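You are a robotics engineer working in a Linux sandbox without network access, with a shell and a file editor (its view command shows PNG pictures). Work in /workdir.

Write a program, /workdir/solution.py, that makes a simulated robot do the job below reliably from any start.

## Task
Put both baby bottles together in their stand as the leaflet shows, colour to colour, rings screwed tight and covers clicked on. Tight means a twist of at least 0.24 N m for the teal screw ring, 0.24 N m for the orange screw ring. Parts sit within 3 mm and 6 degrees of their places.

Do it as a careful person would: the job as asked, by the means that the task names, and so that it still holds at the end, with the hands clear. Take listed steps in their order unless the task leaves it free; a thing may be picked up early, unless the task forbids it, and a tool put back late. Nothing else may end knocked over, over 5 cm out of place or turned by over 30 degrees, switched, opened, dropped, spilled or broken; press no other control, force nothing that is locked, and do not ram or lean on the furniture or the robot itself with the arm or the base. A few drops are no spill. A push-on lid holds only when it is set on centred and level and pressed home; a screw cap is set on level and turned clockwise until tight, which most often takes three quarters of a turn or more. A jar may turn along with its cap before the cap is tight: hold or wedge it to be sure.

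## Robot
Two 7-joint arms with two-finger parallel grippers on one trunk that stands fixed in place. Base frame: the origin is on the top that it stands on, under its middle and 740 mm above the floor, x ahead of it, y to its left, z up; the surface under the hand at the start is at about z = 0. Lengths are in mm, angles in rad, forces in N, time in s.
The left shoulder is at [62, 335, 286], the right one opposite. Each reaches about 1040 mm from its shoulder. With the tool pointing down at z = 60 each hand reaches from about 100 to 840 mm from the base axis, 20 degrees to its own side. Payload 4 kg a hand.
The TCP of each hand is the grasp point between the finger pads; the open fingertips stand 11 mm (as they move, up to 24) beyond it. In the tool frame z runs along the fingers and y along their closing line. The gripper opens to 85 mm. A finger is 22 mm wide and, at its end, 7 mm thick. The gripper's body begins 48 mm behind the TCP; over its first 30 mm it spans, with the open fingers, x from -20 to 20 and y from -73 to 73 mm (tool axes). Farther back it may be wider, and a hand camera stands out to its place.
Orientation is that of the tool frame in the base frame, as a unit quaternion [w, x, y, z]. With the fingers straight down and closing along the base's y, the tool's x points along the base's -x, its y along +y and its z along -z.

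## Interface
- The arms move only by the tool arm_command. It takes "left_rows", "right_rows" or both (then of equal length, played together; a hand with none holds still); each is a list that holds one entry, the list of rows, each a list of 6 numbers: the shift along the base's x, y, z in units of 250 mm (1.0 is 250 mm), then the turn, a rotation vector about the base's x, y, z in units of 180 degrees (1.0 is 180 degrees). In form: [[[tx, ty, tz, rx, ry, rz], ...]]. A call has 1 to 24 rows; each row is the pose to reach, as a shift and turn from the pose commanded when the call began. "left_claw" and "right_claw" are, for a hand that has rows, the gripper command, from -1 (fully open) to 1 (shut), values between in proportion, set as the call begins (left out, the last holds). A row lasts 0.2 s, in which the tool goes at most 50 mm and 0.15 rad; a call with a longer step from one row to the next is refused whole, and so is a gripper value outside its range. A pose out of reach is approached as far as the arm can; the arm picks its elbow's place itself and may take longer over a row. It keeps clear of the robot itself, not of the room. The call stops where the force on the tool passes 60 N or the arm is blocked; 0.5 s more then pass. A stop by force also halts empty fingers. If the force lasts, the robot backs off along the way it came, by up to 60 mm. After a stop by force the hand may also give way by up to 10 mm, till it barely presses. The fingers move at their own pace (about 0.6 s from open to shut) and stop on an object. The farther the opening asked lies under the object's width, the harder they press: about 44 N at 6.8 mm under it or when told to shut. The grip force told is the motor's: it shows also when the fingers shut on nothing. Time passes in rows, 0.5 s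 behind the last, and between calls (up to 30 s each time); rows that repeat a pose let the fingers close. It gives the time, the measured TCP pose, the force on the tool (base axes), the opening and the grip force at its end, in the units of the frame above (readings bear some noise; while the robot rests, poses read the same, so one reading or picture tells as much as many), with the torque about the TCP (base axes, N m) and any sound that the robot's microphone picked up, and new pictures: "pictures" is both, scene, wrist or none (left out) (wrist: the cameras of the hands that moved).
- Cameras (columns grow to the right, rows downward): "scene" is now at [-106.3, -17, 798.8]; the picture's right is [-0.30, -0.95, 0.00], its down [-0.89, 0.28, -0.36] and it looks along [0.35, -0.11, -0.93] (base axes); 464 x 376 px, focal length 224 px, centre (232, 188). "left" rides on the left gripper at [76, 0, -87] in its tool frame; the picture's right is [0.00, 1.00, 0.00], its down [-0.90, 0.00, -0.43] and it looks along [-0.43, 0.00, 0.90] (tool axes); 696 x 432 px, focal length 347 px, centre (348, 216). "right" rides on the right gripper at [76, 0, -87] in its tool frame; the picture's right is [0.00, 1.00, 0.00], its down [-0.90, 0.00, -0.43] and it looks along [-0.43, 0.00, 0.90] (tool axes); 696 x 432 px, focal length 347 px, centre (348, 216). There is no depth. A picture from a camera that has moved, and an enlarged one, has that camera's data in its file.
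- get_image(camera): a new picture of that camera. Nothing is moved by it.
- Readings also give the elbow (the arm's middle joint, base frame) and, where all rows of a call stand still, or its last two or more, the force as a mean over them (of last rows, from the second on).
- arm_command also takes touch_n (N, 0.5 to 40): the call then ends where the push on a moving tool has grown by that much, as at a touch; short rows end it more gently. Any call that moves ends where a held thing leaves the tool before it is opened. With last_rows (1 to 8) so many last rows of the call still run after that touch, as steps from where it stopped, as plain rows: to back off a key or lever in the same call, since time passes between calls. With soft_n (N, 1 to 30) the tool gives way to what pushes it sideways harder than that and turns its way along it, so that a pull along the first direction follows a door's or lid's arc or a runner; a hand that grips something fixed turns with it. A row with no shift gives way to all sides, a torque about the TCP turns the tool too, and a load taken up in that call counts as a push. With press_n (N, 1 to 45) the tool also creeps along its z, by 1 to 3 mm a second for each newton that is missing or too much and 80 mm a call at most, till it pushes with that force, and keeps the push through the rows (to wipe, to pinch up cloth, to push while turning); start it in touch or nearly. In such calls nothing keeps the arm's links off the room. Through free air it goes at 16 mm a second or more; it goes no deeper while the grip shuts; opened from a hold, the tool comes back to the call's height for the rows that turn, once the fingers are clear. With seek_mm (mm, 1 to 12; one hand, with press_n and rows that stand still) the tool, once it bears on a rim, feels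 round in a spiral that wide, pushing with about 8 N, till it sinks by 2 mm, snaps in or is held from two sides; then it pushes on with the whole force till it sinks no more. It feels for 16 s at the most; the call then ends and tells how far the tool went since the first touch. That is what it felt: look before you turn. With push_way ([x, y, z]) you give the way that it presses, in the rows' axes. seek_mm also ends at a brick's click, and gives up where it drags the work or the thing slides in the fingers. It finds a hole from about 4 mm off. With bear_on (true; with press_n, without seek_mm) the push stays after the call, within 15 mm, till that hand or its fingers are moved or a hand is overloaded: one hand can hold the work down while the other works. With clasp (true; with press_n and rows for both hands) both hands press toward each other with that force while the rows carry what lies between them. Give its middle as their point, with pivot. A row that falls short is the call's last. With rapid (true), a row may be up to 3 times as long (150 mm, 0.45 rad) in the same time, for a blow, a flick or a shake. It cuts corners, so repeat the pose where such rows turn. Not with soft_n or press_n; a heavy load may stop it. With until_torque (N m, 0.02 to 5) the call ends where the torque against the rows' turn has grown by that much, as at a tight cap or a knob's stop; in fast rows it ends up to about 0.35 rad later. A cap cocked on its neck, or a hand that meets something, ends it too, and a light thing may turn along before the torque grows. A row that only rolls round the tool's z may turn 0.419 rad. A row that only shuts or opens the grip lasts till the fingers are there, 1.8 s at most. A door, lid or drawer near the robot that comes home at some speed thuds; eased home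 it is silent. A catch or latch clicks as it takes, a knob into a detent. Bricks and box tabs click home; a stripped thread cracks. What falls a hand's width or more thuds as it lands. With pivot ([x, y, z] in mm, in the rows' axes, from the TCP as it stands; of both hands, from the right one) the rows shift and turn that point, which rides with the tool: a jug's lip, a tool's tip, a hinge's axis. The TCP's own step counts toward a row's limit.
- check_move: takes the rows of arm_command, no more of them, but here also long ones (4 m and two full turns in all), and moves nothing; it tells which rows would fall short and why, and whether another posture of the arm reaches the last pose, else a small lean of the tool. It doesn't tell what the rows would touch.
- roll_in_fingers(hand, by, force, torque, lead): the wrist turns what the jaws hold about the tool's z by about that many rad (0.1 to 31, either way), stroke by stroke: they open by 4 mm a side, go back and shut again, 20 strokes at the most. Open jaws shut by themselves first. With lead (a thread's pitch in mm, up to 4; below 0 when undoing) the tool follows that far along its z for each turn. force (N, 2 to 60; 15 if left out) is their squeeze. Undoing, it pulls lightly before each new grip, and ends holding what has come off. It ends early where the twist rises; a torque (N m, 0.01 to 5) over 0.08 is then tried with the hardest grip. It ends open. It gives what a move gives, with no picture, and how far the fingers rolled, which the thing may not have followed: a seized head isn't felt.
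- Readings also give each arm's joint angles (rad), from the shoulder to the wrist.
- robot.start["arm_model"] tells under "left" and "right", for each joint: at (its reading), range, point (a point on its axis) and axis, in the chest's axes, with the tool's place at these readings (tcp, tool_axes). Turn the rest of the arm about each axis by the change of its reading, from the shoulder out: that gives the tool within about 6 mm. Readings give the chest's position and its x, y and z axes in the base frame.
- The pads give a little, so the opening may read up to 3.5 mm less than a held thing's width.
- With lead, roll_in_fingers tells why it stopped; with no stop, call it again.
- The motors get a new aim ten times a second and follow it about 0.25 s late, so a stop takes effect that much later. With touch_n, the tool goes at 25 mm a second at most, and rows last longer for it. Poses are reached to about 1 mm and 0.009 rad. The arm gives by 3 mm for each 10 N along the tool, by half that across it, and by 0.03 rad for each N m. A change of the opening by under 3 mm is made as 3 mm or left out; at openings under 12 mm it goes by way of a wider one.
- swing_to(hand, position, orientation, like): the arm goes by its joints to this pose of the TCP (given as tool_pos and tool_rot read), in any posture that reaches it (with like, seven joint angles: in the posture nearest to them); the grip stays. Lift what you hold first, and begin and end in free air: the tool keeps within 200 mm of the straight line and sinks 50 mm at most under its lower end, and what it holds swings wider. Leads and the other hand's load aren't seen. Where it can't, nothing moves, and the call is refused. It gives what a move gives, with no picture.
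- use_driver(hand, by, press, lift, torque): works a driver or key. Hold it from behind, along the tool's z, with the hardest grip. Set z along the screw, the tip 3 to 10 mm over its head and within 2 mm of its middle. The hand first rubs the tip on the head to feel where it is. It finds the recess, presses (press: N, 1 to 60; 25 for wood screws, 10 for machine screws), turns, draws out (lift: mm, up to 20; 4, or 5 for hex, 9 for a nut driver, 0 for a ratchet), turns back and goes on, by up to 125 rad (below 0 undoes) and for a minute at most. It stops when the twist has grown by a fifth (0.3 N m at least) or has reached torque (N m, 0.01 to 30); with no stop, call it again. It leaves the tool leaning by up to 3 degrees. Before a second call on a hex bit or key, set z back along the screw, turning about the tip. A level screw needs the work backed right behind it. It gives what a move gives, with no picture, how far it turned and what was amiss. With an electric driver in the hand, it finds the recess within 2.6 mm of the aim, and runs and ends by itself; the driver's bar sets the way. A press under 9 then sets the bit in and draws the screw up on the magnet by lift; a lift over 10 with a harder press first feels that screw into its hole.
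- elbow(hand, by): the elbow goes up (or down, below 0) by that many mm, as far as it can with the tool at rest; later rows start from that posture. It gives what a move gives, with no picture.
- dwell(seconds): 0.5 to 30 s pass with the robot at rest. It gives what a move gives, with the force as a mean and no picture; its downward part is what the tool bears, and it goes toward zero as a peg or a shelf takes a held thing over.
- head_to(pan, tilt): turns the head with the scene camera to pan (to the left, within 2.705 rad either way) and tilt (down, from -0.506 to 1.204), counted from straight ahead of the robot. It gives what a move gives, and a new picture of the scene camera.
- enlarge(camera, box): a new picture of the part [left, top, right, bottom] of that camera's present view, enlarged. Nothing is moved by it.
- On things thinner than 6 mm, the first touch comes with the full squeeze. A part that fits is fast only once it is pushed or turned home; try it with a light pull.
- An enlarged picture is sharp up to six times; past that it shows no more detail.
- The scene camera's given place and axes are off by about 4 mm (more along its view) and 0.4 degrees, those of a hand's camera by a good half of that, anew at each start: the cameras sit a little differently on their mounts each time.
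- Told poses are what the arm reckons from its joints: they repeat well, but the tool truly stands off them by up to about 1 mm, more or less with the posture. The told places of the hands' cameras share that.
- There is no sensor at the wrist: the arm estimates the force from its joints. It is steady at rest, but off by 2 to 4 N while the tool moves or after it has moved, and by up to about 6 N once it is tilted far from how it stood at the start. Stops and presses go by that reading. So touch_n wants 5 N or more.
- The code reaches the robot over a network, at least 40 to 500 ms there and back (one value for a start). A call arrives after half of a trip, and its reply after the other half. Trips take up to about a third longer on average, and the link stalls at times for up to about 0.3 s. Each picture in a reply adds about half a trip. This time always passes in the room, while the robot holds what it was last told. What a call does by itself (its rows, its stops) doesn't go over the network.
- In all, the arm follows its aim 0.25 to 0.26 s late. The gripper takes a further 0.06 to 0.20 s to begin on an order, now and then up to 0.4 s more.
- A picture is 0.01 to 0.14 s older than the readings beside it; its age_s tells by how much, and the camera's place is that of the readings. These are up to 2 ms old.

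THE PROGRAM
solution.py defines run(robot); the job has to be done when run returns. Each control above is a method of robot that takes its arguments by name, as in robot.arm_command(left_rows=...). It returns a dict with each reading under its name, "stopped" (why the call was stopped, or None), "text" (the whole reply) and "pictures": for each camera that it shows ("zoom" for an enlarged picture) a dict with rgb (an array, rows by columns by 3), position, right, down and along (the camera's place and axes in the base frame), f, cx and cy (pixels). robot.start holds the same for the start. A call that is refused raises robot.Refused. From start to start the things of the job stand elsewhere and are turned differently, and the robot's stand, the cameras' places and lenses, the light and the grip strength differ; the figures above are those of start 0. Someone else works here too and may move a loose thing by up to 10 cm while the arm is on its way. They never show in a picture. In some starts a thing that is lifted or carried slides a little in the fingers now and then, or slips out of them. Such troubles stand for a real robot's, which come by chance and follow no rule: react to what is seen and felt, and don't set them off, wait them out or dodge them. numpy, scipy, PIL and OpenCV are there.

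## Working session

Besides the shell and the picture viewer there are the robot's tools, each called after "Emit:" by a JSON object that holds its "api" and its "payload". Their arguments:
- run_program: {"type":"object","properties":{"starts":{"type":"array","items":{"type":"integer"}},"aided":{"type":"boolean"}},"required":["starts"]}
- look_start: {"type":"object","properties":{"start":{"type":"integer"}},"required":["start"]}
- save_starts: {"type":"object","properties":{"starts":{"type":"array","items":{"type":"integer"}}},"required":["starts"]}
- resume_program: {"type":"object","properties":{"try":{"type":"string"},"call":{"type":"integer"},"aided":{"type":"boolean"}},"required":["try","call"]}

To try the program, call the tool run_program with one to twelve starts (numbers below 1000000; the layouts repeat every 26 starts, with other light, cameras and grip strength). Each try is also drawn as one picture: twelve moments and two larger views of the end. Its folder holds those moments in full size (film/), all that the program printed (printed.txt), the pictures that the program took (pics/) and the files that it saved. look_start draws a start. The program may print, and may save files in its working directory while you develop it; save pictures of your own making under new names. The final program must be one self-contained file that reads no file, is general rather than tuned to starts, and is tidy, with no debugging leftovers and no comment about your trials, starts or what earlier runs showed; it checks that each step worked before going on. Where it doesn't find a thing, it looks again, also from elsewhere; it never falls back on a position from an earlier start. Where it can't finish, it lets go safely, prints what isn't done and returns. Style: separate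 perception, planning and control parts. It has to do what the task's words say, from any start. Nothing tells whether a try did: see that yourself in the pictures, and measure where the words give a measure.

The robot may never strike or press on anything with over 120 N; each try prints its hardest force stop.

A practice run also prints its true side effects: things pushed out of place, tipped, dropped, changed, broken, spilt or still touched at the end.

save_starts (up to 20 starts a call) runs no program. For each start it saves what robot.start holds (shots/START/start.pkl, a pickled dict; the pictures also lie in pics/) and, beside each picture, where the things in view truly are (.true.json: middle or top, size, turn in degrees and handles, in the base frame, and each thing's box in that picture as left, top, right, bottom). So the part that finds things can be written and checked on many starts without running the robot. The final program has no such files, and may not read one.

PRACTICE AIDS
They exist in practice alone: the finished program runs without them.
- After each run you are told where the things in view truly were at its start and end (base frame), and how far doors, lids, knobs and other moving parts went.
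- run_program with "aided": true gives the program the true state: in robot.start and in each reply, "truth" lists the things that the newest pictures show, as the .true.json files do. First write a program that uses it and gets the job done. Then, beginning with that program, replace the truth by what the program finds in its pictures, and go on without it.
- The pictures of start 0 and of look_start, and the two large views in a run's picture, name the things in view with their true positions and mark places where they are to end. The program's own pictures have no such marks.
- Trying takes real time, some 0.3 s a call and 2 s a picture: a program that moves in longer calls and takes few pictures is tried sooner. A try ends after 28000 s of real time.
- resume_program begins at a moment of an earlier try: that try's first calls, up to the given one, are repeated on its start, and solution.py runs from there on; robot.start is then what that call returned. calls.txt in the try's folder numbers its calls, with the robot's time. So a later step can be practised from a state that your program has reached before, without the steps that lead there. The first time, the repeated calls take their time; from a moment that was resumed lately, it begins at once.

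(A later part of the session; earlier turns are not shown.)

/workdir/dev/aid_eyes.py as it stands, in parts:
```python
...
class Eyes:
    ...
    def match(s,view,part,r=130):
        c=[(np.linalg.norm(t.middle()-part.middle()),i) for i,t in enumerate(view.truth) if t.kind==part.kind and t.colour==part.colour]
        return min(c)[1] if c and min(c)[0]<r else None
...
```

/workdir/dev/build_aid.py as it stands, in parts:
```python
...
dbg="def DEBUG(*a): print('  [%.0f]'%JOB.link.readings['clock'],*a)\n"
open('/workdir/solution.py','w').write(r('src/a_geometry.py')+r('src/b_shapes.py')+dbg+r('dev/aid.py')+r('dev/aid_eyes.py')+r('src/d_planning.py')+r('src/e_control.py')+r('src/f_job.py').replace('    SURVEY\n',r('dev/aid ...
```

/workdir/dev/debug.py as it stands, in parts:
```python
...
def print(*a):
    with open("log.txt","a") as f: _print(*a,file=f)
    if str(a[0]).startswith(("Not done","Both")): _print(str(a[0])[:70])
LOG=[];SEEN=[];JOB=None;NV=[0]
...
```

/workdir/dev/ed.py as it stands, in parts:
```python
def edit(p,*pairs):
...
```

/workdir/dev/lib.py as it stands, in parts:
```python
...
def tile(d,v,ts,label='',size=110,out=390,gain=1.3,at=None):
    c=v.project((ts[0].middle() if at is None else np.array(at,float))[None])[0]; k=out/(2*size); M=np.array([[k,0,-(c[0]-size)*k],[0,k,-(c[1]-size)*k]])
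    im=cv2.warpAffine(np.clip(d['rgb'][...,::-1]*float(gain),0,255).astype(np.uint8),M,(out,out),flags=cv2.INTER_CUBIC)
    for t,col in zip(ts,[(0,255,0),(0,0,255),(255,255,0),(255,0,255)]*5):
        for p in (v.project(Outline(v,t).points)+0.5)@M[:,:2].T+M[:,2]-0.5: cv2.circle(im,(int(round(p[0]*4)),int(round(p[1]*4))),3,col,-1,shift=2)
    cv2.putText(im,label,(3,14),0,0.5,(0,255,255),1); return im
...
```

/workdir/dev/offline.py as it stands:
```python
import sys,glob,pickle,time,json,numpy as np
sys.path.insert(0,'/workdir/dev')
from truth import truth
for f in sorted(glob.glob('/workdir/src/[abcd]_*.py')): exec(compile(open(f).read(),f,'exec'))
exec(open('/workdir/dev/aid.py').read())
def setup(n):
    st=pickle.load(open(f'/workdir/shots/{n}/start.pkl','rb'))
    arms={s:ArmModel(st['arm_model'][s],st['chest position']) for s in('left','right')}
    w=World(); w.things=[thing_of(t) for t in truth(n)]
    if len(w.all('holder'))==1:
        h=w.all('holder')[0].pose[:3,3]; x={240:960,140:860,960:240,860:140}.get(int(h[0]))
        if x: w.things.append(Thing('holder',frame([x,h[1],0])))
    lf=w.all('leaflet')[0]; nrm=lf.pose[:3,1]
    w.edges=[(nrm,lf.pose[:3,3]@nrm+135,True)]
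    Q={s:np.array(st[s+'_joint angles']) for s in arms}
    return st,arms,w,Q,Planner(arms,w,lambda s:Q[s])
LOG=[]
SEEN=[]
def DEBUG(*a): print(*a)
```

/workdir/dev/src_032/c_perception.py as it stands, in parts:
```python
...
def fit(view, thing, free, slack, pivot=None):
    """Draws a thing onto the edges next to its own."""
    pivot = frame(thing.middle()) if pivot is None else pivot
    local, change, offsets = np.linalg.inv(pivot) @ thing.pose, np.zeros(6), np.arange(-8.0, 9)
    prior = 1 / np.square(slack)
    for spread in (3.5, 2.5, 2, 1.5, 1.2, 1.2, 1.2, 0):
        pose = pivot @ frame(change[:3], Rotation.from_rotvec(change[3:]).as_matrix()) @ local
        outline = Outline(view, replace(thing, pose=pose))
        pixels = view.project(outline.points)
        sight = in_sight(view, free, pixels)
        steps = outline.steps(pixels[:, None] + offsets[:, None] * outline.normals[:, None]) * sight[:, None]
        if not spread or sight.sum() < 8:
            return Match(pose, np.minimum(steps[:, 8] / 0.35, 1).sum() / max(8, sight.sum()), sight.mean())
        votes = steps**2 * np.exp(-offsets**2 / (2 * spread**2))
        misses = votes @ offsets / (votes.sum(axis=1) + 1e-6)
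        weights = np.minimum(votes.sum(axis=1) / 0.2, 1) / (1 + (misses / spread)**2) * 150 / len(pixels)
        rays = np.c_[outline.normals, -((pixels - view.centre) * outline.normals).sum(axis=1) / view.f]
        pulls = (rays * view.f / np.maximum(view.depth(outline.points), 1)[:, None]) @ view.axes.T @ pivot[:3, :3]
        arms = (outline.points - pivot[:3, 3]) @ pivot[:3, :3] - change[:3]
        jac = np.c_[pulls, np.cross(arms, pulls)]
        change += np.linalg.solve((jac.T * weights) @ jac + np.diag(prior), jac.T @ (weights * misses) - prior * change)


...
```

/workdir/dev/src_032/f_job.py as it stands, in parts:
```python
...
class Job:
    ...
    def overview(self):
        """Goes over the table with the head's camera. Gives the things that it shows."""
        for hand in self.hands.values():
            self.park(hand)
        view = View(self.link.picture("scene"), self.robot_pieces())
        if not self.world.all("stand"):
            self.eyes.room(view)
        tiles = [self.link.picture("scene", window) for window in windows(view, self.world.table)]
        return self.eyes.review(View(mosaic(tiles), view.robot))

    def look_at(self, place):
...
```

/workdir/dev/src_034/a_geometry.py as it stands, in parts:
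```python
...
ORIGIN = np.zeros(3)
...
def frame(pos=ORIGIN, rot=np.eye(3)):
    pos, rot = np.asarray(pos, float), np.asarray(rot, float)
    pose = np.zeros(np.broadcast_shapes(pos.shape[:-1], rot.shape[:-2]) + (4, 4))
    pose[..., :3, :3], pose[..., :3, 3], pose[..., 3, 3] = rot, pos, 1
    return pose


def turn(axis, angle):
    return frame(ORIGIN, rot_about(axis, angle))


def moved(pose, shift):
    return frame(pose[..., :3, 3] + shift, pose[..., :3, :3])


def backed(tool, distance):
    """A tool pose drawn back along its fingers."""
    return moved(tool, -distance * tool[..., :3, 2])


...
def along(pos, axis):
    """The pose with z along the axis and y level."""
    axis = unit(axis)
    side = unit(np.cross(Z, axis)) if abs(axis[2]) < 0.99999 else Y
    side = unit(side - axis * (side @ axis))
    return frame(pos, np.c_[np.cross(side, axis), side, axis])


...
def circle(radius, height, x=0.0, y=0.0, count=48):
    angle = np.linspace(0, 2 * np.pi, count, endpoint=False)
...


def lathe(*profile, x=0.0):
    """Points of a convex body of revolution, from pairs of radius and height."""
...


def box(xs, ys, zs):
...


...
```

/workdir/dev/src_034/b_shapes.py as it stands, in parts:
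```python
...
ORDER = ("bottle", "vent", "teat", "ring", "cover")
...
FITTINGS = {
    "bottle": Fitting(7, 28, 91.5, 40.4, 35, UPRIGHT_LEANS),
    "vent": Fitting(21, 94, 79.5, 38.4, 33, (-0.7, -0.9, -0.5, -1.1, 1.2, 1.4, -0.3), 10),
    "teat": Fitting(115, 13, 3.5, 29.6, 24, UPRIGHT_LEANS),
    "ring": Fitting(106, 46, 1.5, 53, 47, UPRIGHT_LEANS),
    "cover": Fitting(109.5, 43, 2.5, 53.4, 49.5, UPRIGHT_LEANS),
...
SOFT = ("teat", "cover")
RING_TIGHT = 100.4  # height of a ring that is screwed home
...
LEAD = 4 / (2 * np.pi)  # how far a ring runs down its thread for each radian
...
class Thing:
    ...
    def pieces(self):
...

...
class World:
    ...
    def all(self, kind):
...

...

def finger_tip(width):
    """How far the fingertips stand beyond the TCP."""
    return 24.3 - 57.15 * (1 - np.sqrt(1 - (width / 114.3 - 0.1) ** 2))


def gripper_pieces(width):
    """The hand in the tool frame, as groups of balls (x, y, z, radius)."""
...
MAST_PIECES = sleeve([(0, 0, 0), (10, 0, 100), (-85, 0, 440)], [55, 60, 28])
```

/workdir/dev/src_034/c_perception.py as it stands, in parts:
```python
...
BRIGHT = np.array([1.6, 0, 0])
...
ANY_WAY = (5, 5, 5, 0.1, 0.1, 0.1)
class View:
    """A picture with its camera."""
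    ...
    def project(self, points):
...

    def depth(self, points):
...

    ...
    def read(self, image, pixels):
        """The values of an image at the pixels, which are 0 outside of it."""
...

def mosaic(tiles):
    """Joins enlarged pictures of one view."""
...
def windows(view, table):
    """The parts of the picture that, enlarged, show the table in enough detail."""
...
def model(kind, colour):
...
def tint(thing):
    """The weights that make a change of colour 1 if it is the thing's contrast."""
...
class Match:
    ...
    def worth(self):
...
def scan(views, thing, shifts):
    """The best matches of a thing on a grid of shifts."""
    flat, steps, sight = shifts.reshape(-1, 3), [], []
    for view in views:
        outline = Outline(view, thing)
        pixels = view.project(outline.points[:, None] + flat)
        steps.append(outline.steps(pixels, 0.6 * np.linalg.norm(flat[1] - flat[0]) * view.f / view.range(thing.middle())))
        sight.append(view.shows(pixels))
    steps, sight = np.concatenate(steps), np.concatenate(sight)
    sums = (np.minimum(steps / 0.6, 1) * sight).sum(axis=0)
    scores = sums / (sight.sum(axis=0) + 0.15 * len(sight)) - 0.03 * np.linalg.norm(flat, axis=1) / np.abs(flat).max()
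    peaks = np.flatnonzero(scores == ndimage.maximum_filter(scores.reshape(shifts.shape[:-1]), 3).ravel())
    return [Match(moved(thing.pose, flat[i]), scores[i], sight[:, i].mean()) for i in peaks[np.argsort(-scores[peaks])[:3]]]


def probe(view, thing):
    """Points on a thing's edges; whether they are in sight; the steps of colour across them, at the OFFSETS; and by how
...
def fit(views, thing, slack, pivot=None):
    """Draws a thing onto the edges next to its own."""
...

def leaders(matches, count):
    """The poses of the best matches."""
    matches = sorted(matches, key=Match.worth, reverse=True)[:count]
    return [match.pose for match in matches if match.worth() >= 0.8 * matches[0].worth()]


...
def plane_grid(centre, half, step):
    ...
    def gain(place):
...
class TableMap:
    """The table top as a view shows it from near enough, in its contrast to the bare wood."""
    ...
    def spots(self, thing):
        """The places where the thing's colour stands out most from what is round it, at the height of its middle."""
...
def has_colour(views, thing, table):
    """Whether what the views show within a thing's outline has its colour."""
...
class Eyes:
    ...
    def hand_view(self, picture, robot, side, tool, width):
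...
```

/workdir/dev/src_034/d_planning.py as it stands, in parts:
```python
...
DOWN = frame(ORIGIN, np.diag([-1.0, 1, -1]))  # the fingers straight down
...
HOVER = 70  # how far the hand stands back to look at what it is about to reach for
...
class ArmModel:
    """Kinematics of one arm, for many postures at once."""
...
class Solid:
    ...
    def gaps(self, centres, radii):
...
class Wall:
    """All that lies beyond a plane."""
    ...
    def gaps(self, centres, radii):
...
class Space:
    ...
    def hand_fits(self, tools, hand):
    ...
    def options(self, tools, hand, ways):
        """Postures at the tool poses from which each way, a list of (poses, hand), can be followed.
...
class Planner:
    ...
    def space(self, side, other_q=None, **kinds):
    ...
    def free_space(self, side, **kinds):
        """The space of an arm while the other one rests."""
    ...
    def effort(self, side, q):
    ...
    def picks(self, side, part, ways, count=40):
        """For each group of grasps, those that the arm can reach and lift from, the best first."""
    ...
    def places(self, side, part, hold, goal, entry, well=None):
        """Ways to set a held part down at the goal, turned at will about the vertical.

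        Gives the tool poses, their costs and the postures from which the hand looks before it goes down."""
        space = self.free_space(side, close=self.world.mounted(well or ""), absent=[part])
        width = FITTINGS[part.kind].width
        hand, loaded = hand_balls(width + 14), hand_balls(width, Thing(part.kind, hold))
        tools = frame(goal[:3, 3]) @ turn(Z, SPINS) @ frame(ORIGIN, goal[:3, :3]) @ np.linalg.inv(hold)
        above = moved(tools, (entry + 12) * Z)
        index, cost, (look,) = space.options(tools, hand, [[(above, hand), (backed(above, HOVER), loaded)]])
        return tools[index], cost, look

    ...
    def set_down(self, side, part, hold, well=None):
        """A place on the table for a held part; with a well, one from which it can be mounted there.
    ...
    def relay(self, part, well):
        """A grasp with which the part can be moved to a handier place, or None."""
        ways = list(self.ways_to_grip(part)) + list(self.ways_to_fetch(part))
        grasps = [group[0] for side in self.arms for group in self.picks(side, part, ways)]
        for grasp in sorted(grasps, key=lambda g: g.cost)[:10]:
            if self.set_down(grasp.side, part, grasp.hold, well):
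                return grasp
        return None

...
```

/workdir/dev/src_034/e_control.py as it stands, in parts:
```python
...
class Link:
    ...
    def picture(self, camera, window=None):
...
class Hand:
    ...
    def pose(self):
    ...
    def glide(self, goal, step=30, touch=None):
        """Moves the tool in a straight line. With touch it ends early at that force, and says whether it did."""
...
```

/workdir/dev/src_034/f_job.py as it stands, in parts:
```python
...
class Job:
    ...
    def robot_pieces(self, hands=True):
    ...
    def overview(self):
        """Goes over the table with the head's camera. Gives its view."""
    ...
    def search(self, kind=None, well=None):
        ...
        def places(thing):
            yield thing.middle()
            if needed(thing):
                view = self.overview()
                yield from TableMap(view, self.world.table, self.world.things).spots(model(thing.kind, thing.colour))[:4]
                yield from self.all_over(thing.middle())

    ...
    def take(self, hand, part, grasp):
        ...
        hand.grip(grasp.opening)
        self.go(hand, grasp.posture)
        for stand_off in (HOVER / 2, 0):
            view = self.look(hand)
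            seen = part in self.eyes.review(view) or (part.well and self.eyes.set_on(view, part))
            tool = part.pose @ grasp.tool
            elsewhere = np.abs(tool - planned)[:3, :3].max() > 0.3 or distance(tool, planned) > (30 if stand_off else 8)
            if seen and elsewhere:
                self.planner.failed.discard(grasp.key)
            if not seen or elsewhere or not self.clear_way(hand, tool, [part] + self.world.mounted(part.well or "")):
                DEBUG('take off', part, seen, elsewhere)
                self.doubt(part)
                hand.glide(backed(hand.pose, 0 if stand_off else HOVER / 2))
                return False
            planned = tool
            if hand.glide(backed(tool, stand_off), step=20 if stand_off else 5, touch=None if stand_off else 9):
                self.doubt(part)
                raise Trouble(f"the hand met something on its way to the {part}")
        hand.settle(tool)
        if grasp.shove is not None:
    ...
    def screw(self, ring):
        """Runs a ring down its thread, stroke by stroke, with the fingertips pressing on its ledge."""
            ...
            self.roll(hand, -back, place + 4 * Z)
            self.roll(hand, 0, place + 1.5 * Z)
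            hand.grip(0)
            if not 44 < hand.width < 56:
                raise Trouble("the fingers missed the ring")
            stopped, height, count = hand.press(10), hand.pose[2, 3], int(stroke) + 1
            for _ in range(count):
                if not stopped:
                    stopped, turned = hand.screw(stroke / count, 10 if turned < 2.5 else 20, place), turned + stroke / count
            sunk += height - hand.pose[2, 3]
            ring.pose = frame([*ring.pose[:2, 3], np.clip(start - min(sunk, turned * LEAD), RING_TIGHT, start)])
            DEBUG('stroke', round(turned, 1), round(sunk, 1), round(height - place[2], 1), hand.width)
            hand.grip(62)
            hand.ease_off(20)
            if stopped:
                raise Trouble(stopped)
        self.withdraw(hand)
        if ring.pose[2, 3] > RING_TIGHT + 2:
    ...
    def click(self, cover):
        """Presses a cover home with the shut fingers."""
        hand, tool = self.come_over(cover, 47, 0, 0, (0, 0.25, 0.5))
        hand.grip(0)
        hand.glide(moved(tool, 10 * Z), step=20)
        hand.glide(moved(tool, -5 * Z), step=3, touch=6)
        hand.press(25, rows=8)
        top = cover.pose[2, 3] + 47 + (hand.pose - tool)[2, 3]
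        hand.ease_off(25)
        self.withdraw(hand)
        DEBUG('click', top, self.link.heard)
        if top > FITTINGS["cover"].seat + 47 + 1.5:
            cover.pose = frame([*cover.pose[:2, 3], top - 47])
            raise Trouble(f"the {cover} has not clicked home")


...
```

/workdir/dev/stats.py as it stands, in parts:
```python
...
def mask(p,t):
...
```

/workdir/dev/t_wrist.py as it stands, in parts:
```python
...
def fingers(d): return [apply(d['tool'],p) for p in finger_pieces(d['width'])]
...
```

```bash
cd /workdir && cat > dev/build_final.sh <<'E'
# clean build: sh dev/build_final.sh [target]
cd /workdir; T=${1:-solution.py}; cat src/[a-f]_*.py | grep -v -E 'DEBUG\(|LOG\.append|SEEN\.append' > $T; python3 -c "
import ast,sys; s=open('$T').read(); ast.parse(s); exec(compile(s,'$T','exec'),{'__name__':'m'}) if 0 else None; print(len(s.splitlines()),'lines; longest',max(map(len,s.splitlines())))"
E
sh dev/build_final.sh /tmp/clean.py; python3 -m pyflakes /tmp/clean.py; python3 -m pycodestyle --version; awk 'length>120{print FNR": "length": "$0}' /tmp/clean.py
```

```text
2226 lines; longest 144
115: 121: PLATE = np.concatenate([circle(r, h, x, y) for h in (0, 6) for r, x, s in ((20, -70, 22), (40, 50, 2)) for y in (s, -s)])
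119: 126:     "bottle": [lathe((23, 0), (25.5, 3), (26.7, 12), (26.7, 78), (26, 84.5), (20, 90.3)), lathe((20.2, 90.3), (20.2, 106.3))],
153: 123:     "bottle": (0, 1.57), "vent": (1.4, np.pi), "teat": (0, 1.97), "ring": (0, 1.85, np.pi), "cover": (0, 1.94, 1.6, np.pi),
156: 123: BELLIES = {"bottle": (50, 53), "vent": (50, 7), "teat": (1.3, 38.4), "ring": (4.3, 53), "cover": (10, 53)}  # height, width
231: 129:         return sorted((thing for thing in self.things if well and thing.well == well), key=lambda thing: ORDER.index(thing.kind))
296: 121:     pad = [(x, half + y, tip - z, r) for x in (-7, 7) for y, z, r in ((3.6, 4, 3.6), (4, 13, 4), (5, 23, 5), (6, 33, 6))]
298: 122:              for a, b, steps in ((heel, knuckle, (0, 0.5, 1)), (pivot, np.array([13.2, -77.5]), (0, 0.4))) for t in steps]
328: 123:     ("cover", "teal"): (0.23, -0.48, 0.21), ("cover", "orange"): (0.22, 0.055, -0.1), ("holder", None): (0.8, -0.17, 0.13),
384: 122:         """This view less the pieces in blanks and what the robot and the things hide, if they are nearer than a point."""
430: 121:     return [(x, y, x + size[0], y + size[1]) for x in xs for y in ys if mask[y:y + size[1], x:x + size[0]].mean() > 0.02]
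450: 121:     """Points on the edges that a thing shows, with their normals in the picture and the change of colour across them."""
455: 125:         loops = [piece[cv2.convexHull(view.project(piece).astype(np.float32), returnPoints=False)[:, 0]] for piece in pieces]
469: 122:                 found.append((points, normals * np.sign(radius), np.tile(share * tint(thing) + BRIGHT, (len(points), 1))))
520: 122:         steps.append(outline.steps(pixels, 0.6 * np.linalg.norm(flat[1] - flat[0]) * view.f / view.range(thing.middle())))
526: 124:     return [Match(moved(thing.pose, flat[i]), scores[i], sight[:, i].mean()) for i in peaks[np.argsort(-scores[peaks])[:3]]]
537: 123:     return outline.points, sight, steps, (rays * view.f / np.maximum(view.depth(outline.points), 1)[:, None]) @ view.axes.T
546: 123:         points, sight, steps, pulls = map(np.concatenate, zip(*(probe(view, replace(thing, pose=pose)) for view in views)))
571: 126:         poses, reach = leaders([match for pose in poses for match in scan(views, replace(thing, pose=pose), shifts)], 4), step
617: 124:         best = max(gain(place) for place in best[1] + box((-step, 0, step), (-step, 0, step), (-step / 200, 0, step / 200)))
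687: 122:     for kind, colour in dict.fromkeys((thing.kind, thing.colour if thing.kind != "bottle" else None) for thing in wanted):
696: 126:                 merit = match.worth() - 0.2 * max(0, off_colour - 0.8) + 0.1 * (kind == "bottle" and thing.colour is not None)
721: 126:         shifts = plane_grid(ORIGIN, (count + 0.5) * step, step) + np.arange(-count, count + 1)[:, None, None, None] * step * Z
728: 122:         tips = [np.linalg.inv(inward) @ turn(axis, 0.36 * share) @ inward for axis in circle(1, 0, count=6)] + [np.eye(4)]
730: 132:     return max((fit(views, replace(thing, pose=pose), ANY_WAY) for pose in poses), key=Match.worth, default=Match(thing.pose, 0, 0))
758: 122:     A view tells less the farther off it is and the flatter it looks; a place far from the known one is taken as it is."""
788: 128:         good = all(match.score > 0.7 and match.shown > 0.6 for match in matches) and np.abs(terms @ solution - seen).max() < 1.5
873: 128:             if match.shown > 0.45 and match.score > 0.6 and has_colour(clear, replace(part, pose=match.pose), self.world.table):
885: 135:             alike = [thing for thing in wanted if thing not in found and thing.kind == new.kind and new.colour in (None, thing.colour)]
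921: 144:         squeeze = tool @ np.diag([1, min(1, (width + 0.5) / FITTINGS[part.kind].width) if part.kind in SOFT else 1, 1, 1]) @ np.linalg.inv(tool)
999: 122:         """Postures that reach the goals with the elbow swivelled out of its highest place; with each its goal's index."""
1061: 121:         return cls(np.array([start, end], float), radius, along(start, np.subtract(end, start))[:3, :3], need, need + 20)
1260: 125:     return frame((height + drop) * Z) @ turn(Z, spin) @ turn(Y, lean) @ DOWN @ frame([-corner, 0, depth - finger_tip(width)])
1302: 132:         gaps = [Wall(normal, offset, 0, 0).gaps(centres[:, 4:], radii[4:]) for normal, offset, walled in self.world.edges if walled]
1363: 133:                 yield ("belly", lean), tools, np.linalg.inv(tools[0]), 3 + axes[:, 2] + 6 * np.abs(axes[:, 1]), width + 16, width - 5
1374: 126:             if gaps.min() > min(2, gaps[0] - 1) and all(end @ normal < offset - 40 for normal, offset, _ in self.world.edges):
1388: 123:                 fits = np.all([self.free_space(side).hand_fits(backed(tools, back), hand) for back in (0, 20, 45)], axis=0)
1392: 131:                                 key=(part, side, tuple(shift), i), shove=stroke) for i, c, q in zip(index, cost, hover) if fits[i]]
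1459: 128:         pads = np.concatenate([gripper_pieces(FITTINGS[part.kind].width + wider)[side] for wider in (0, 14) for side in (0, 1)])
1487: 127:         for grasp in sorted((group[0] for side in self.arms for group in self.picks(side, thing, ways)), key=lambda g: g.cost):
1490: 124:             if len(space.options(tool, hand, [[(moved(tool, shift), hand), (backed(moved(tool, shift), HOVER), hand)]])[0]):
1527: 126:                 found += zip(cost + self.effort(side, above) + 3 * lean - lift / 25, [side] * len(index), tools[index], above)
1549: 121:         index, cost, (there, _, outside) = space.options(tools, hand, [[], [(swept, hand)], [(near, hand), (far, hand)]])
1734: 121:         arms = {side: ArmModel(model, robot.start["chest position"]) for side, model in robot.start["arm_model"].items()}
1787: 134:         return MAST_PIECES + [piece for hand in self.hands.values() for piece in hand.arm.pieces(hand.joints)[:None if hands else -4]]
1791: 124:         view = self.eyes.hand_view(self.link.picture(hand.side), self.robot_pieces(False), hand.side, hand.pose, hand.width)
1806: 123:         view = View(mosaic([self.link.picture("scene", window) for window in windows(view, self.world.table)]), view.robot)
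1857: 121:                 yield from TableMap(view, self.world.table, self.world.things).spots(model(thing.kind, thing.colour))[:4]
2062: 124:         found = self.planner.set_down(hand.side, part, hand.hold, well) or self.planner.set_down(hand.side, part, hand.hold)
2109: 121:         """Brings a hand straight above a mounted part. Gives the hand and its pose with the fingertips at the height."""
2138: 123:         while turned < (needed := (start - RING_TIGHT) / LEAD + 1.5) or (turned < 18 and ring.pose[2, 3] > RING_TIGHT + 1):
2142: 121:             place, stroke = tool[:3, 3] + (ring.pose[2, 3] - start) * Z, min(back + forth, max(2, needed - turned + 0.1))
2151: 124:                     stopped, turned = hand.screw(stroke / count, 10 if turned < 2.5 else 20, place), turned + stroke / count
python3.13: No module named pyflakes
python3.13: No module named pycodestyle
```

```bash
cd /workdir/dev && cat > /tmp/e3.py <<'E'
from ed import edit
edit('src/b_shapes.py',
('''PLATE = np.concatenate([circle(r, h, x, y) for h in (0, 6) for r, x, s in ((20, -70, 22), (40, 50, 2)) for y in (s, -s)])
''','''PLATE = np.concatenate([circle(radius, height, x, y) for height in (0, 6)
                        for radius, x, y in ((20, -70, 22), (20, -70, -22), (40, 50, 2), (40, 50, -2))])
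'''),
('''(26, 84.5), (20, 90.3)), lathe((20.2, 90.3), (20.2, 106.3))],''','''(26, 84.5), (20, 90.3)),
               lathe((20.2, 90.3), (20.2, 106.3))],'''),
('''    "bottle": (0, 1.57), "vent": (1.4, np.pi), "teat": (0, 1.97), "ring": (0, 1.85, np.pi), "cover": (0, 1.94, 1.6, np.pi),
    "stand": (0,), "holder": (0,),
}
BELLIES = {"bottle": (50, 53), "vent": (50, 7), "teat": (1.3, 38.4), "ring": (4.3, 53), "cover": (10, 53)}  # height, width
''','''    "bottle": (0, 1.57), "vent": (1.4, np.pi), "teat": (0, 1.97), "ring": (0, 1.85, np.pi),
    "cover": (0, 1.94, 1.6, np.pi), "stand": (0,), "holder": (0,),
}
BELLIES = {  # where a tipped part can be gripped: the height on it, and its width there
    "bottle": (50, 53), "vent": (50, 7), "teat": (1.3, 38.4), "ring": (4.3, 53), "cover": (10, 53),
}
'''),
('''        return sorted((thing for thing in self.things if well and thing.well == well), key=lambda thing: ORDER.index(thing.kind))
''','''        stack = [thing for thing in self.things if well and thing.well == well]
        return sorted(stack, key=lambda thing: ORDER.index(thing.kind))
'''),
('''    pad = [(x, half + y, tip - z, r) for x in (-7, 7) for y, z, r in ((3.6, 4, 3.6), (4, 13, 4), (5, 23, 5), (6, 33, 6))]
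    links = [(x, *(a + t * (b - a)), 9) for x in (-6, 6)
             for a, b, steps in ((heel, knuckle, (0, 0.5, 1)), (pivot, np.array([13.2, -77.5]), (0, 0.4))) for t in steps]
''','''    bars = (heel, knuckle, (0, 0.5, 1)), (pivot, np.array([13.2, -77.5]), (0, 0.4))
    pad = [(x, half + r, tip - z, r) for x in (-7, 7) for z, r in ((4, 3.6), (13, 4), (23, 5), (33, 6))]
    links = [(x, *(a + t * (b - a)), 9) for x in (-6, 6) for a, b, steps in bars for t in steps]
'''),
('''def finger_tip(width):''','''# The robot's shapes


def finger_tip(width):'''))
edit('src/c_perception.py',
('''    ("cover", "teal"): (0.23, -0.48, 0.21), ("cover", "orange"): (0.22, 0.055, -0.1), ("holder", None): (0.8, -0.17, 0.13),
    ("table", None): (-0.2, 0.18, -0.08),
''','''    ("cover", "teal"): (0.23, -0.48, 0.21), ("cover", "orange"): (0.22, 0.055, -0.1),
    ("holder", None): (0.8, -0.17, 0.13), ("table", None): (-0.2, 0.18, -0.08),
'''),
('''"""This view less the pieces in blanks and what the robot and the things hide, if they are nearer than a point."""''',
 '''"""This view less the blanks, and less what the robot and the things hide if they are nearer than a point."""'''),
('''    return [(x, y, x + size[0], y + size[1]) for x in xs for y in ys if mask[y:y + size[1], x:x + size[0]].mean() > 0.02]
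''','''    return [(x, y, x + size[0], y + size[1]) for x in xs for y in ys
            if mask[y:y + size[1], x:x + size[0]].mean() > 0.02]
'''),
('''"""Points on the edges that a thing shows, with their normals in the picture and the change of colour across them."""''',
 '''"""Points on the edges that a thing shows, with their normals in the picture and the change of colour there."""'''),
('''        loops = [piece[cv2.convexHull(view.project(piece).astype(np.float32), returnPoints=False)[:, 0]] for piece in pieces]
''','''        loops = [piece[cv2.convexHull(view.project(piece).astype(np.float32), returnPoints=False)[:, 0]]
                 for piece in pieces]
'''),
('''                found.append((points, normals * np.sign(radius), np.tile(share * tint(thing) + BRIGHT, (len(points), 1))))
''','''                tints = np.tile(share * tint(thing) + BRIGHT, (len(points), 1))
                found.append((points, normals * np.sign(radius), tints))
'''),
('''    flat, steps, sight = shifts.reshape(-1, 3), [], []
''','''    flat, steps, sight = shifts.reshape(-1, 3), [], []
    spacing = np.linalg.norm(flat[1] - flat[0])
'''),
('''0.6 * np.linalg.norm(flat[1] - flat[0]) * view.f''','''0.6 * spacing * view.f'''),
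('''    return [Match(moved(thing.pose, flat[i]), scores[i], sight[:, i].mean()) for i in peaks[np.argsort(-scores[peaks])[:3]]]
''','''    best = peaks[np.argsort(-scores[peaks])[:3]]
    return [Match(moved(thing.pose, flat[i]), scores[i], sight[:, i].mean()) for i in best]
'''),
('''    return outline.points, sight, steps, (rays * view.f / np.maximum(view.depth(outline.points), 1)[:, None]) @ view.axes.T
''','''    pulls = (rays * view.f / np.maximum(view.depth(outline.points), 1)[:, None]) @ view.axes.T
    return outline.points, sight, steps, pulls
'''),
('''        points, sight, steps, pulls = map(np.concatenate, zip(*(probe(view, replace(thing, pose=pose)) for view in views)))
''','''        probes = [probe(view, replace(thing, pose=pose)) for view in views]
        points, sight, steps, pulls = map(np.concatenate, zip(*probes))
'''),
('''        poses, reach = leaders([match for pose in poses for match in scan(views, replace(thing, pose=pose), shifts)], 4), step
    return max((fit(views, replace(thing, pose=pose), slack, pivot) for pose in poses), key=Match.worth,
               default=Match(thing.pose, 0, 0))
''','''        matches = [match for pose in poses for match in scan(views, replace(thing, pose=pose), shifts)]
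        poses, reach = leaders(matches, 4), step
    return best_fit(views, thing, poses, slack, pivot)
'''),
('''def leaders(matches, count):''','''def best_fit(views, thing, poses, slack, pivot=None):
    matches = [fit(views, replace(thing, pose=pose), slack, pivot) for pose in poses]
    return max(matches, key=Match.worth, default=Match(thing.pose, 0, 0))


def leaders(matches, count):'''),
('''        best = max(gain(place) for place in best[1] + box((-step, 0, step), (-step, 0, step), (-step / 200, 0, step / 200)))
''','''        ticks = np.array([-step, 0, step])
        best = max(gain(place) for place in best[1] + box(ticks, ticks, ticks / 200))
'''),
('''    for kind, colour in dict.fromkeys((thing.kind, thing.colour if thing.kind != "bottle" else None) for thing in wanted):
''','''    sorts = [(thing.kind, thing.colour if thing.kind != "bottle" else None) for thing in wanted]
    for kind, colour in dict.fromkeys(sorts):
'''),
('''                merit = match.worth() - 0.2 * max(0, off_colour - 0.8) + 0.1 * (kind == "bottle" and thing.colour is not None)
''','''                starred = kind == "bottle" and thing.colour is not None
                merit = match.worth() - 0.2 * max(0, off_colour - 0.8) + 0.1 * starred
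'''),
('''        shifts = plane_grid(ORIGIN, (count + 0.5) * step, step) + np.arange(-count, count + 1)[:, None, None, None] * step * Z
''','''        heights = np.arange(-count, count + 1)[:, None, None, None] * step
        shifts = plane_grid(ORIGIN, (count + 0.5) * step, step) + heights * Z
'''),
('''        tips = [np.linalg.inv(inward) @ turn(axis, 0.36 * share) @ inward for axis in circle(1, 0, count=6)] + [np.eye(4)]
        poses = leaders(matches([pose @ tip for pose in poses for tip in tips], 2, share * step), int(16 * share))
    return max((fit(views, replace(thing, pose=pose), ANY_WAY) for pose in poses), key=Match.worth, default=Match(thing.pose, 0, 0))
''','''        tips = [np.linalg.inv(inward) @ turn(axis, 0.36 * share) @ inward for axis in circle(1, 0, count=6)]
        tipped = [pose @ tip for pose in poses for tip in tips + [np.eye(4)]]
        poses = leaders(matches(tipped, 2, share * step), int(16 * share))
    return best_fit(views, thing, poses, ANY_WAY)
'''),
('''    A view tells less the farther off it is and the flatter it looks; a place far from the known one is taken as it is."""''',
 '''    A view tells less the farther and the flatter it looks; a place far from the known one is taken as it is."""'''),
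('''        good = all(match.score > 0.7 and match.shown > 0.6 for match in matches) and np.abs(terms @ solution - seen).max() < 1.5
''','''        plain = all(match.score > 0.7 and match.shown > 0.6 for match in matches)
        good = plain and np.abs(terms @ solution - seen).max() < 1.5
'''),
('''            if match.shown > 0.45 and match.score > 0.6 and has_colour(clear, replace(part, pose=match.pose), self.world.table):
''','''            plain = match.shown > 0.45 and match.score > 0.6
            if plain and has_colour(clear, replace(part, pose=match.pose), self.world.table):
'''),
('''            alike = [thing for thing in wanted if thing not in found and thing.kind == new.kind and new.colour in (None, thing.colour)]
''','''            alike = [thing for thing in wanted
                     if thing not in found and thing.kind == new.kind and new.colour in (None, thing.colour)]
'''),
('''        squeeze = tool @ np.diag([1, min(1, (width + 0.5) / FITTINGS[part.kind].width) if part.kind in SOFT else 1, 1, 1]) @ np.linalg.inv(tool)
''','''        narrowed = min(1, (width + 0.5) / FITTINGS[part.kind].width) if part.kind in SOFT else 1
        squeeze = tool @ np.diag([1, narrowed, 1, 1]) @ np.linalg.inv(tool)
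'''))
edit('src/d_planning.py',
('''"""Postures that reach the goals with the elbow swivelled out of its highest place; with each its goal's index."""''',
 '''"""Postures that reach the goals with the elbow swivelled from its highest place, with their goals' indices."""'''),
('''        return cls(np.array([start, end], float), radius, along(start, np.subtract(end, start))[:3, :3], need, need + 20)
''','''        rot = along(start, np.subtract(end, start))[:3, :3]
        return cls(np.array([start, end], float), radius, rot, need, need + 20)
'''),
('''    return frame((height + drop) * Z) @ turn(Z, spin) @ turn(Y, lean) @ DOWN @ frame([-corner, 0, depth - finger_tip(width)])
''','''    from_axis = frame([-corner, 0, depth - finger_tip(width)])
    return frame((height + drop) * Z) @ turn(Z, spin) @ turn(Y, lean) @ DOWN @ from_axis
'''),
('''        gaps = [Wall(normal, offset, 0, 0).gaps(centres[:, 4:], radii[4:]) for normal, offset, walled in self.world.edges if walled]
''','''        gaps = [Wall(normal, offset, 0, 0).gaps(centres[:, 4:], radii[4:])
                for normal, offset, walled in self.world.edges if walled]
'''),
('''                yield ("belly", lean), tools, np.linalg.inv(tools[0]), 3 + axes[:, 2] + 6 * np.abs(axes[:, 1]), width + 16, width - 5
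''','''                costs = 3 + axes[:, 2] + 6 * np.abs(axes[:, 1])
                yield ("belly", lean), tools, np.linalg.inv(tools[0]), costs, width + 16, width - 5
'''),
('''            if gaps.min() > min(2, gaps[0] - 1) and all(end @ normal < offset - 40 for normal, offset, _ in self.world.edges):
''','''            on_table = all(end @ normal < offset - 40 for normal, offset, _ in self.world.edges)
            if on_table and gaps.min() > min(2, gaps[0] - 1):
'''),
('''                fits = np.all([self.free_space(side).hand_fits(backed(tools, back), hand) for back in (0, 20, 45)], axis=0)
''','''                space = self.free_space(side)
                fits = np.all([space.hand_fits(backed(tools, back), hand) for back in (0, 20, 45)], axis=0)
'''),
('''                                key=(part, side, tuple(shift), i), shove=stroke) for i, c, q in zip(index, cost, hover) if fits[i]]
''','''                                key=(part, side, tuple(shift), i), shove=stroke)
                          for i, c, q in zip(index, cost, hover) if fits[i]]
'''),
('''        pads = np.concatenate([gripper_pieces(FITTINGS[part.kind].width + wider)[side] for wider in (0, 14) for side in (0, 1)])
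''','''        width = FITTINGS[part.kind].width
        pads = np.concatenate(gripper_pieces(width)[:2] + gripper_pieces(width + 14)[:2])
'''),
('''        for grasp in sorted((group[0] for side in self.arms for group in self.picks(side, thing, ways)), key=lambda g: g.cost):
''','''        grasps = [group[0] for side in self.arms for group in self.picks(side, thing, ways)]
        for grasp in sorted(grasps, key=lambda grasp: grasp.cost):
'''),
('''        for grasp in sorted(grasps, key=lambda g: g.cost)[:10]:''','''        for grasp in sorted(grasps, key=lambda grasp: grasp.cost)[:10]:'''),
('''            if len(space.options(tool, hand, [[(moved(tool, shift), hand), (backed(moved(tool, shift), HOVER), hand)]])[0]):
''','''            there = moved(tool, shift)
            if len(space.options(tool, hand, [[(there, hand), (backed(there, HOVER), hand)]])[0]):
'''),
('''                found += zip(cost + self.effort(side, above) + 3 * lean - lift / 25, [side] * len(index), tools[index], above)
''','''                cost = cost + self.effort(side, above) + 3 * lean - lift / 25
                found += zip(cost, [side] * len(index), tools[index], above)
'''),
('''        index, cost, (there, _, outside) = space.options(tools, hand, [[], [(swept, hand)], [(near, hand), (far, hand)]])
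''','''        ways = [[], [(swept, hand)], [(near, hand), (far, hand)]]
        index, cost, (there, _, outside) = space.options(tools, hand, ways)
'''))
edit('src/f_job.py',
('''        arms = {side: ArmModel(model, robot.start["chest position"]) for side, model in robot.start["arm_model"].items()}
''','''        chest = robot.start["chest position"]
        arms = {side: ArmModel(joints, chest) for side, joints in robot.start["arm_model"].items()}
'''),
('''        return MAST_PIECES + [piece for hand in self.hands.values() for piece in hand.arm.pieces(hand.joints)[:None if hands else -4]]
''','''        arms = [hand.arm.pieces(hand.joints) for hand in self.hands.values()]
        return MAST_PIECES + [piece for arm in arms for piece in (arm if hands else arm[:-4])]
'''),
('''        view = self.eyes.hand_view(self.link.picture(hand.side), self.robot_pieces(False), hand.side, hand.pose, hand.width)
''','''        picture = self.link.picture(hand.side)
        view = self.eyes.hand_view(picture, self.robot_pieces(hands=False), hand.side, hand.pose, hand.width)
'''),
('''        view = View(mosaic([self.link.picture("scene", window) for window in windows(view, self.world.table)]), view.robot)
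''','''        tiles = [self.link.picture("scene", window) for window in windows(view, self.world.table)]
        view = View(mosaic(tiles), view.robot)
'''),
('''                view = self.overview()
                yield from TableMap(view, self.world.table, self.world.things).spots(model(thing.kind, thing.colour))[:4]
''','''                top = TableMap(self.overview(), self.world.table, self.world.things)
                yield from top.spots(model(thing.kind, thing.colour))[:4]
'''),
('''        found = self.planner.set_down(hand.side, part, hand.hold, well) or self.planner.set_down(hand.side, part, hand.hold)
''','''        found = well and self.planner.set_down(hand.side, part, hand.hold, well)
        found = found or self.planner.set_down(hand.side, part, hand.hold)
'''),
('''"""Brings a hand straight above a mounted part. Gives the hand and its pose with the fingertips at the height."""''',
 '''"""Brings a hand straight above a mounted part. Gives the hand, and its pose with the tips at the height."""'''),
('''        while turned < (needed := (start - RING_TIGHT) / LEAD + 1.5) or (turned < 18 and ring.pose[2, 3] > RING_TIGHT + 1):
''','''        needed = (start - RING_TIGHT) / LEAD + 1.5
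        while turned < needed or (turned < 18 and ring.pose[2, 3] > RING_TIGHT + 1):
'''),
('''            place, stroke = tool[:3, 3] + (ring.pose[2, 3] - start) * Z, min(back + forth, max(2, needed - turned + 0.1))
''','''            place = tool[:3, 3] + (ring.pose[2, 3] - start) * Z
            stroke = min(back + forth, max(2, needed - turned + 0.1))
'''),
('''                    stopped, turned = hand.screw(stroke / count, 10 if turned < 2.5 else 20, place), turned + stroke / count
''','''                    stopped = hand.screw(stroke / count, 10 if turned < 2.5 else 20, place)
                    turned += stroke / count
'''),
('''        self.planner.failed.discard(grasp.key)
        hand.glide(moved(hand.pose, grasp.lift * Z), step=15)
''','''        self.planner.failed.discard(grasp.key)
        self.link.heard.clear()
        hand.glide(moved(hand.pose, grasp.lift * Z), step=15)
'''),
('''        if top > FITTINGS["cover"].seat + 47 + 1.5:
''','''        snapped = any("snap" in sound for sound in self.link.heard)
        if top > FITTINGS["cover"].seat + 47 + (3.5 if snapped else 1.5):
'''),
('''        """Presses a cover home with the shut fingers."""''','''        """Presses a cover home with the shut fingers. Its snap and the height of its top tell that it is on."""'''))
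E
PYTHONPATH=. python /tmp/e3.py; cat > lint.py <<'E'
import ast,sys,builtins,symtable,re
src=open(sys.argv[1]).read(); tree=ast.parse(src); top=symtable.symtable(src,'f','exec')
glob={s.get_name() for s in top.get_symbols() if s.is_assigned() or s.is_imported() or s.is_namespace()}
def walk(t):
    for s in t.get_symbols():
        n=s.get_name()
        if s.is_global() and s.is_referenced() and n not in glob and not hasattr(builtins,n): print('undefined',n,'in',t.get_name())
    for c in t.get_children(): walk(c)
walk(top)
for f in ast.walk(tree):
    if isinstance(f,ast.FunctionDef):
        st={n.id for n in ast.walk(f) if isinstance(n,ast.Name) and isinstance(n.ctx,ast.Store)}|{a.arg for a in f.args.args}
        ld={n.id for n in ast.walk(f) if isinstance(n,ast.Name) and isinstance(n.ctx,ast.Load)}
        for n in st-ld-{'_','self'}: print('unused local',n,'in',f.name)
        if len(re.findall(r'\b'+f.name+r'\b',src))<2 and not f.name.startswith('__') and f.name!='run': print('unused def',f.name)
for n in glob:
    if len(re.findall(r'\b'+re.escape(n)+r'\b',src))<2: print('unused global',n)
for i,l in enumerate(src.splitlines(),1):
    if len(l)>120: print('long',i,len(l))
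E
cd ..; sh dev/build_final.sh /tmp/clean.py; python dev/lint.py /tmp/clean.py; cat dev/t_same.py
```

```text
2277 lines; longest 120
# prints results of review/in_hand on some saved views, for comparing two source trees
import sys,glob
src=sys.argv[1]
exec(open('/workdir/dev/lib.py').read().replace('/workdir/src/',src+'/'))
def DEBUG(*a): pass
for run,ns in(('031_start105',(1,3,9,14,20,33,41,60,70)),('031_start124',(1,5,22,37,55))):
    for n in ns:
        d=load(run,n); w,e,v,h=state(d); SEEN.clear()
        if h: e.in_hand(v,h,d['tool'],d['width'])
        e.review(v)
        print(n,hash(tuple(np.round(np.concatenate([t.pose[:3,3] for t in w.things]),1))),str([x for x in SEEN if len(x)!=5 or x[3]>0.2])[:150].replace('np.float64','').replace('np.float32',''))
```

```bash
cd /workdir/dev && export OMP_NUM_THREADS=1; python t_same.py /workdir/dev/src_034 > /tmp/a.txt & python t_same.py /workdir/src > /tmp/b.txt; wait; cmp /tmp/a.txt /tmp/b.txt && echo same; wc -l /tmp/b.txt; cat t_drop.py | head -40; timeout 400 python t_plan.py 8 2>&1 | tail -15 | cut -c1-200
```

```text
same
14 /tmp/b.txt
exec(open('/workdir/dev/offline.py').read())
rng=np.random.default_rng(int(sys.argv[1])); import collections; res=collections.defaultdict(list)
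for it in range(int(sys.argv[2])):
    n=int(rng.integers(26)); st,arms,w,Q,P=setup(n)
    for s in arms: Q[s]=P.rest(s)
    kind,tilt=[(k,t) for k in ORDER for t in RESTS[k] if t>0][rng.integers(9)]; well=COLOURS[rng.integers(2)]
    for k,c in [(k,c) for k in ORDER for c in COLOURS]:
        l=w.loose(k,c)
        if not l: l=[Thing(k,frame([500,0,0]),None if k in('vent','teat') else c)]; w.things+=l
        if (k,c)==(kind,well): part=l[0]; break
        l[0].pose=w.seat(k,c); l[0].well=c
    a,b=part.middle(),w.well_place(well)
    while True:
        p=a+rng.random()*(b-a)+rng.normal(0,50,3); pose=resting(kind,turn(Z,rng.random()*6.28)@turn(Y,tilt)); pose=moved(pose,(p-Thing(kind,pose).middle())*(1,1,0))
        pts=np.concatenate(Thing(kind,pose).pieces()); pts=np.r_[pts,(pts+np.roll(pts,48,0))/2]
        S=[Solid(pc,rot=t.pose[:3,:3]) for t in w.things if t is not part for pc in t.pieces()]+MAST
        gap=min(s.gaps(pts[None],np.zeros(len(pts)))[0] for s in S)
        if gap>0 and all(p@nn<o-30 for nn,o,_ in w.edges): break
    part.pose=pose; t0=time.time()
    g=P.direct(part,well); how='direct'
    if not g: g=P.relay(part,well); how='relay'
    if not g: g=P.make_room(part,well); how='room'; g=g and g[0]
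    if not g: g=P.nudge(part); how='nudge'
    if not g: how='FAIL'
    res[kind,round(tilt,2)].append(how)
    if how!='direct': print(n,kind,round(tilt,2),p[:2].round(),'gap %.0f'%gap,how,g and g.key[2],'%.0fs'%(time.time()-t0),flush=True)
for k,v in sorted(res.items()): print(k,dict(collections.Counter(v)))
8 10s br0.3:2.3/1 br0.3:1.2/1 vent FAIL [996. -25.] vl-0.7:2.4/2 tr0.3:3.1/1 tl0:2.4/2 rl0:0.5/1 rl0:0.7/1 cl0:1.3/2 cl0.3:2.0/2
```

```bash
cd /workdir && cat dev/build_inj.sh && sh dev/build_inj.sh 5 2 "bottle vent teat ring cover" && python dev/lint.py solution.py | grep undefined
```

```text
# usage: build_inj.sh SEED NDROP "kinds"
cd /workdir; (cat src/[a-f]_*.py dev/debug.py; echo "SEED,NDROP,KINDS=$1,$2,'$3'.split()"; cat dev/inject.py) > solution.py; python3 -m py_compile solution.py
```

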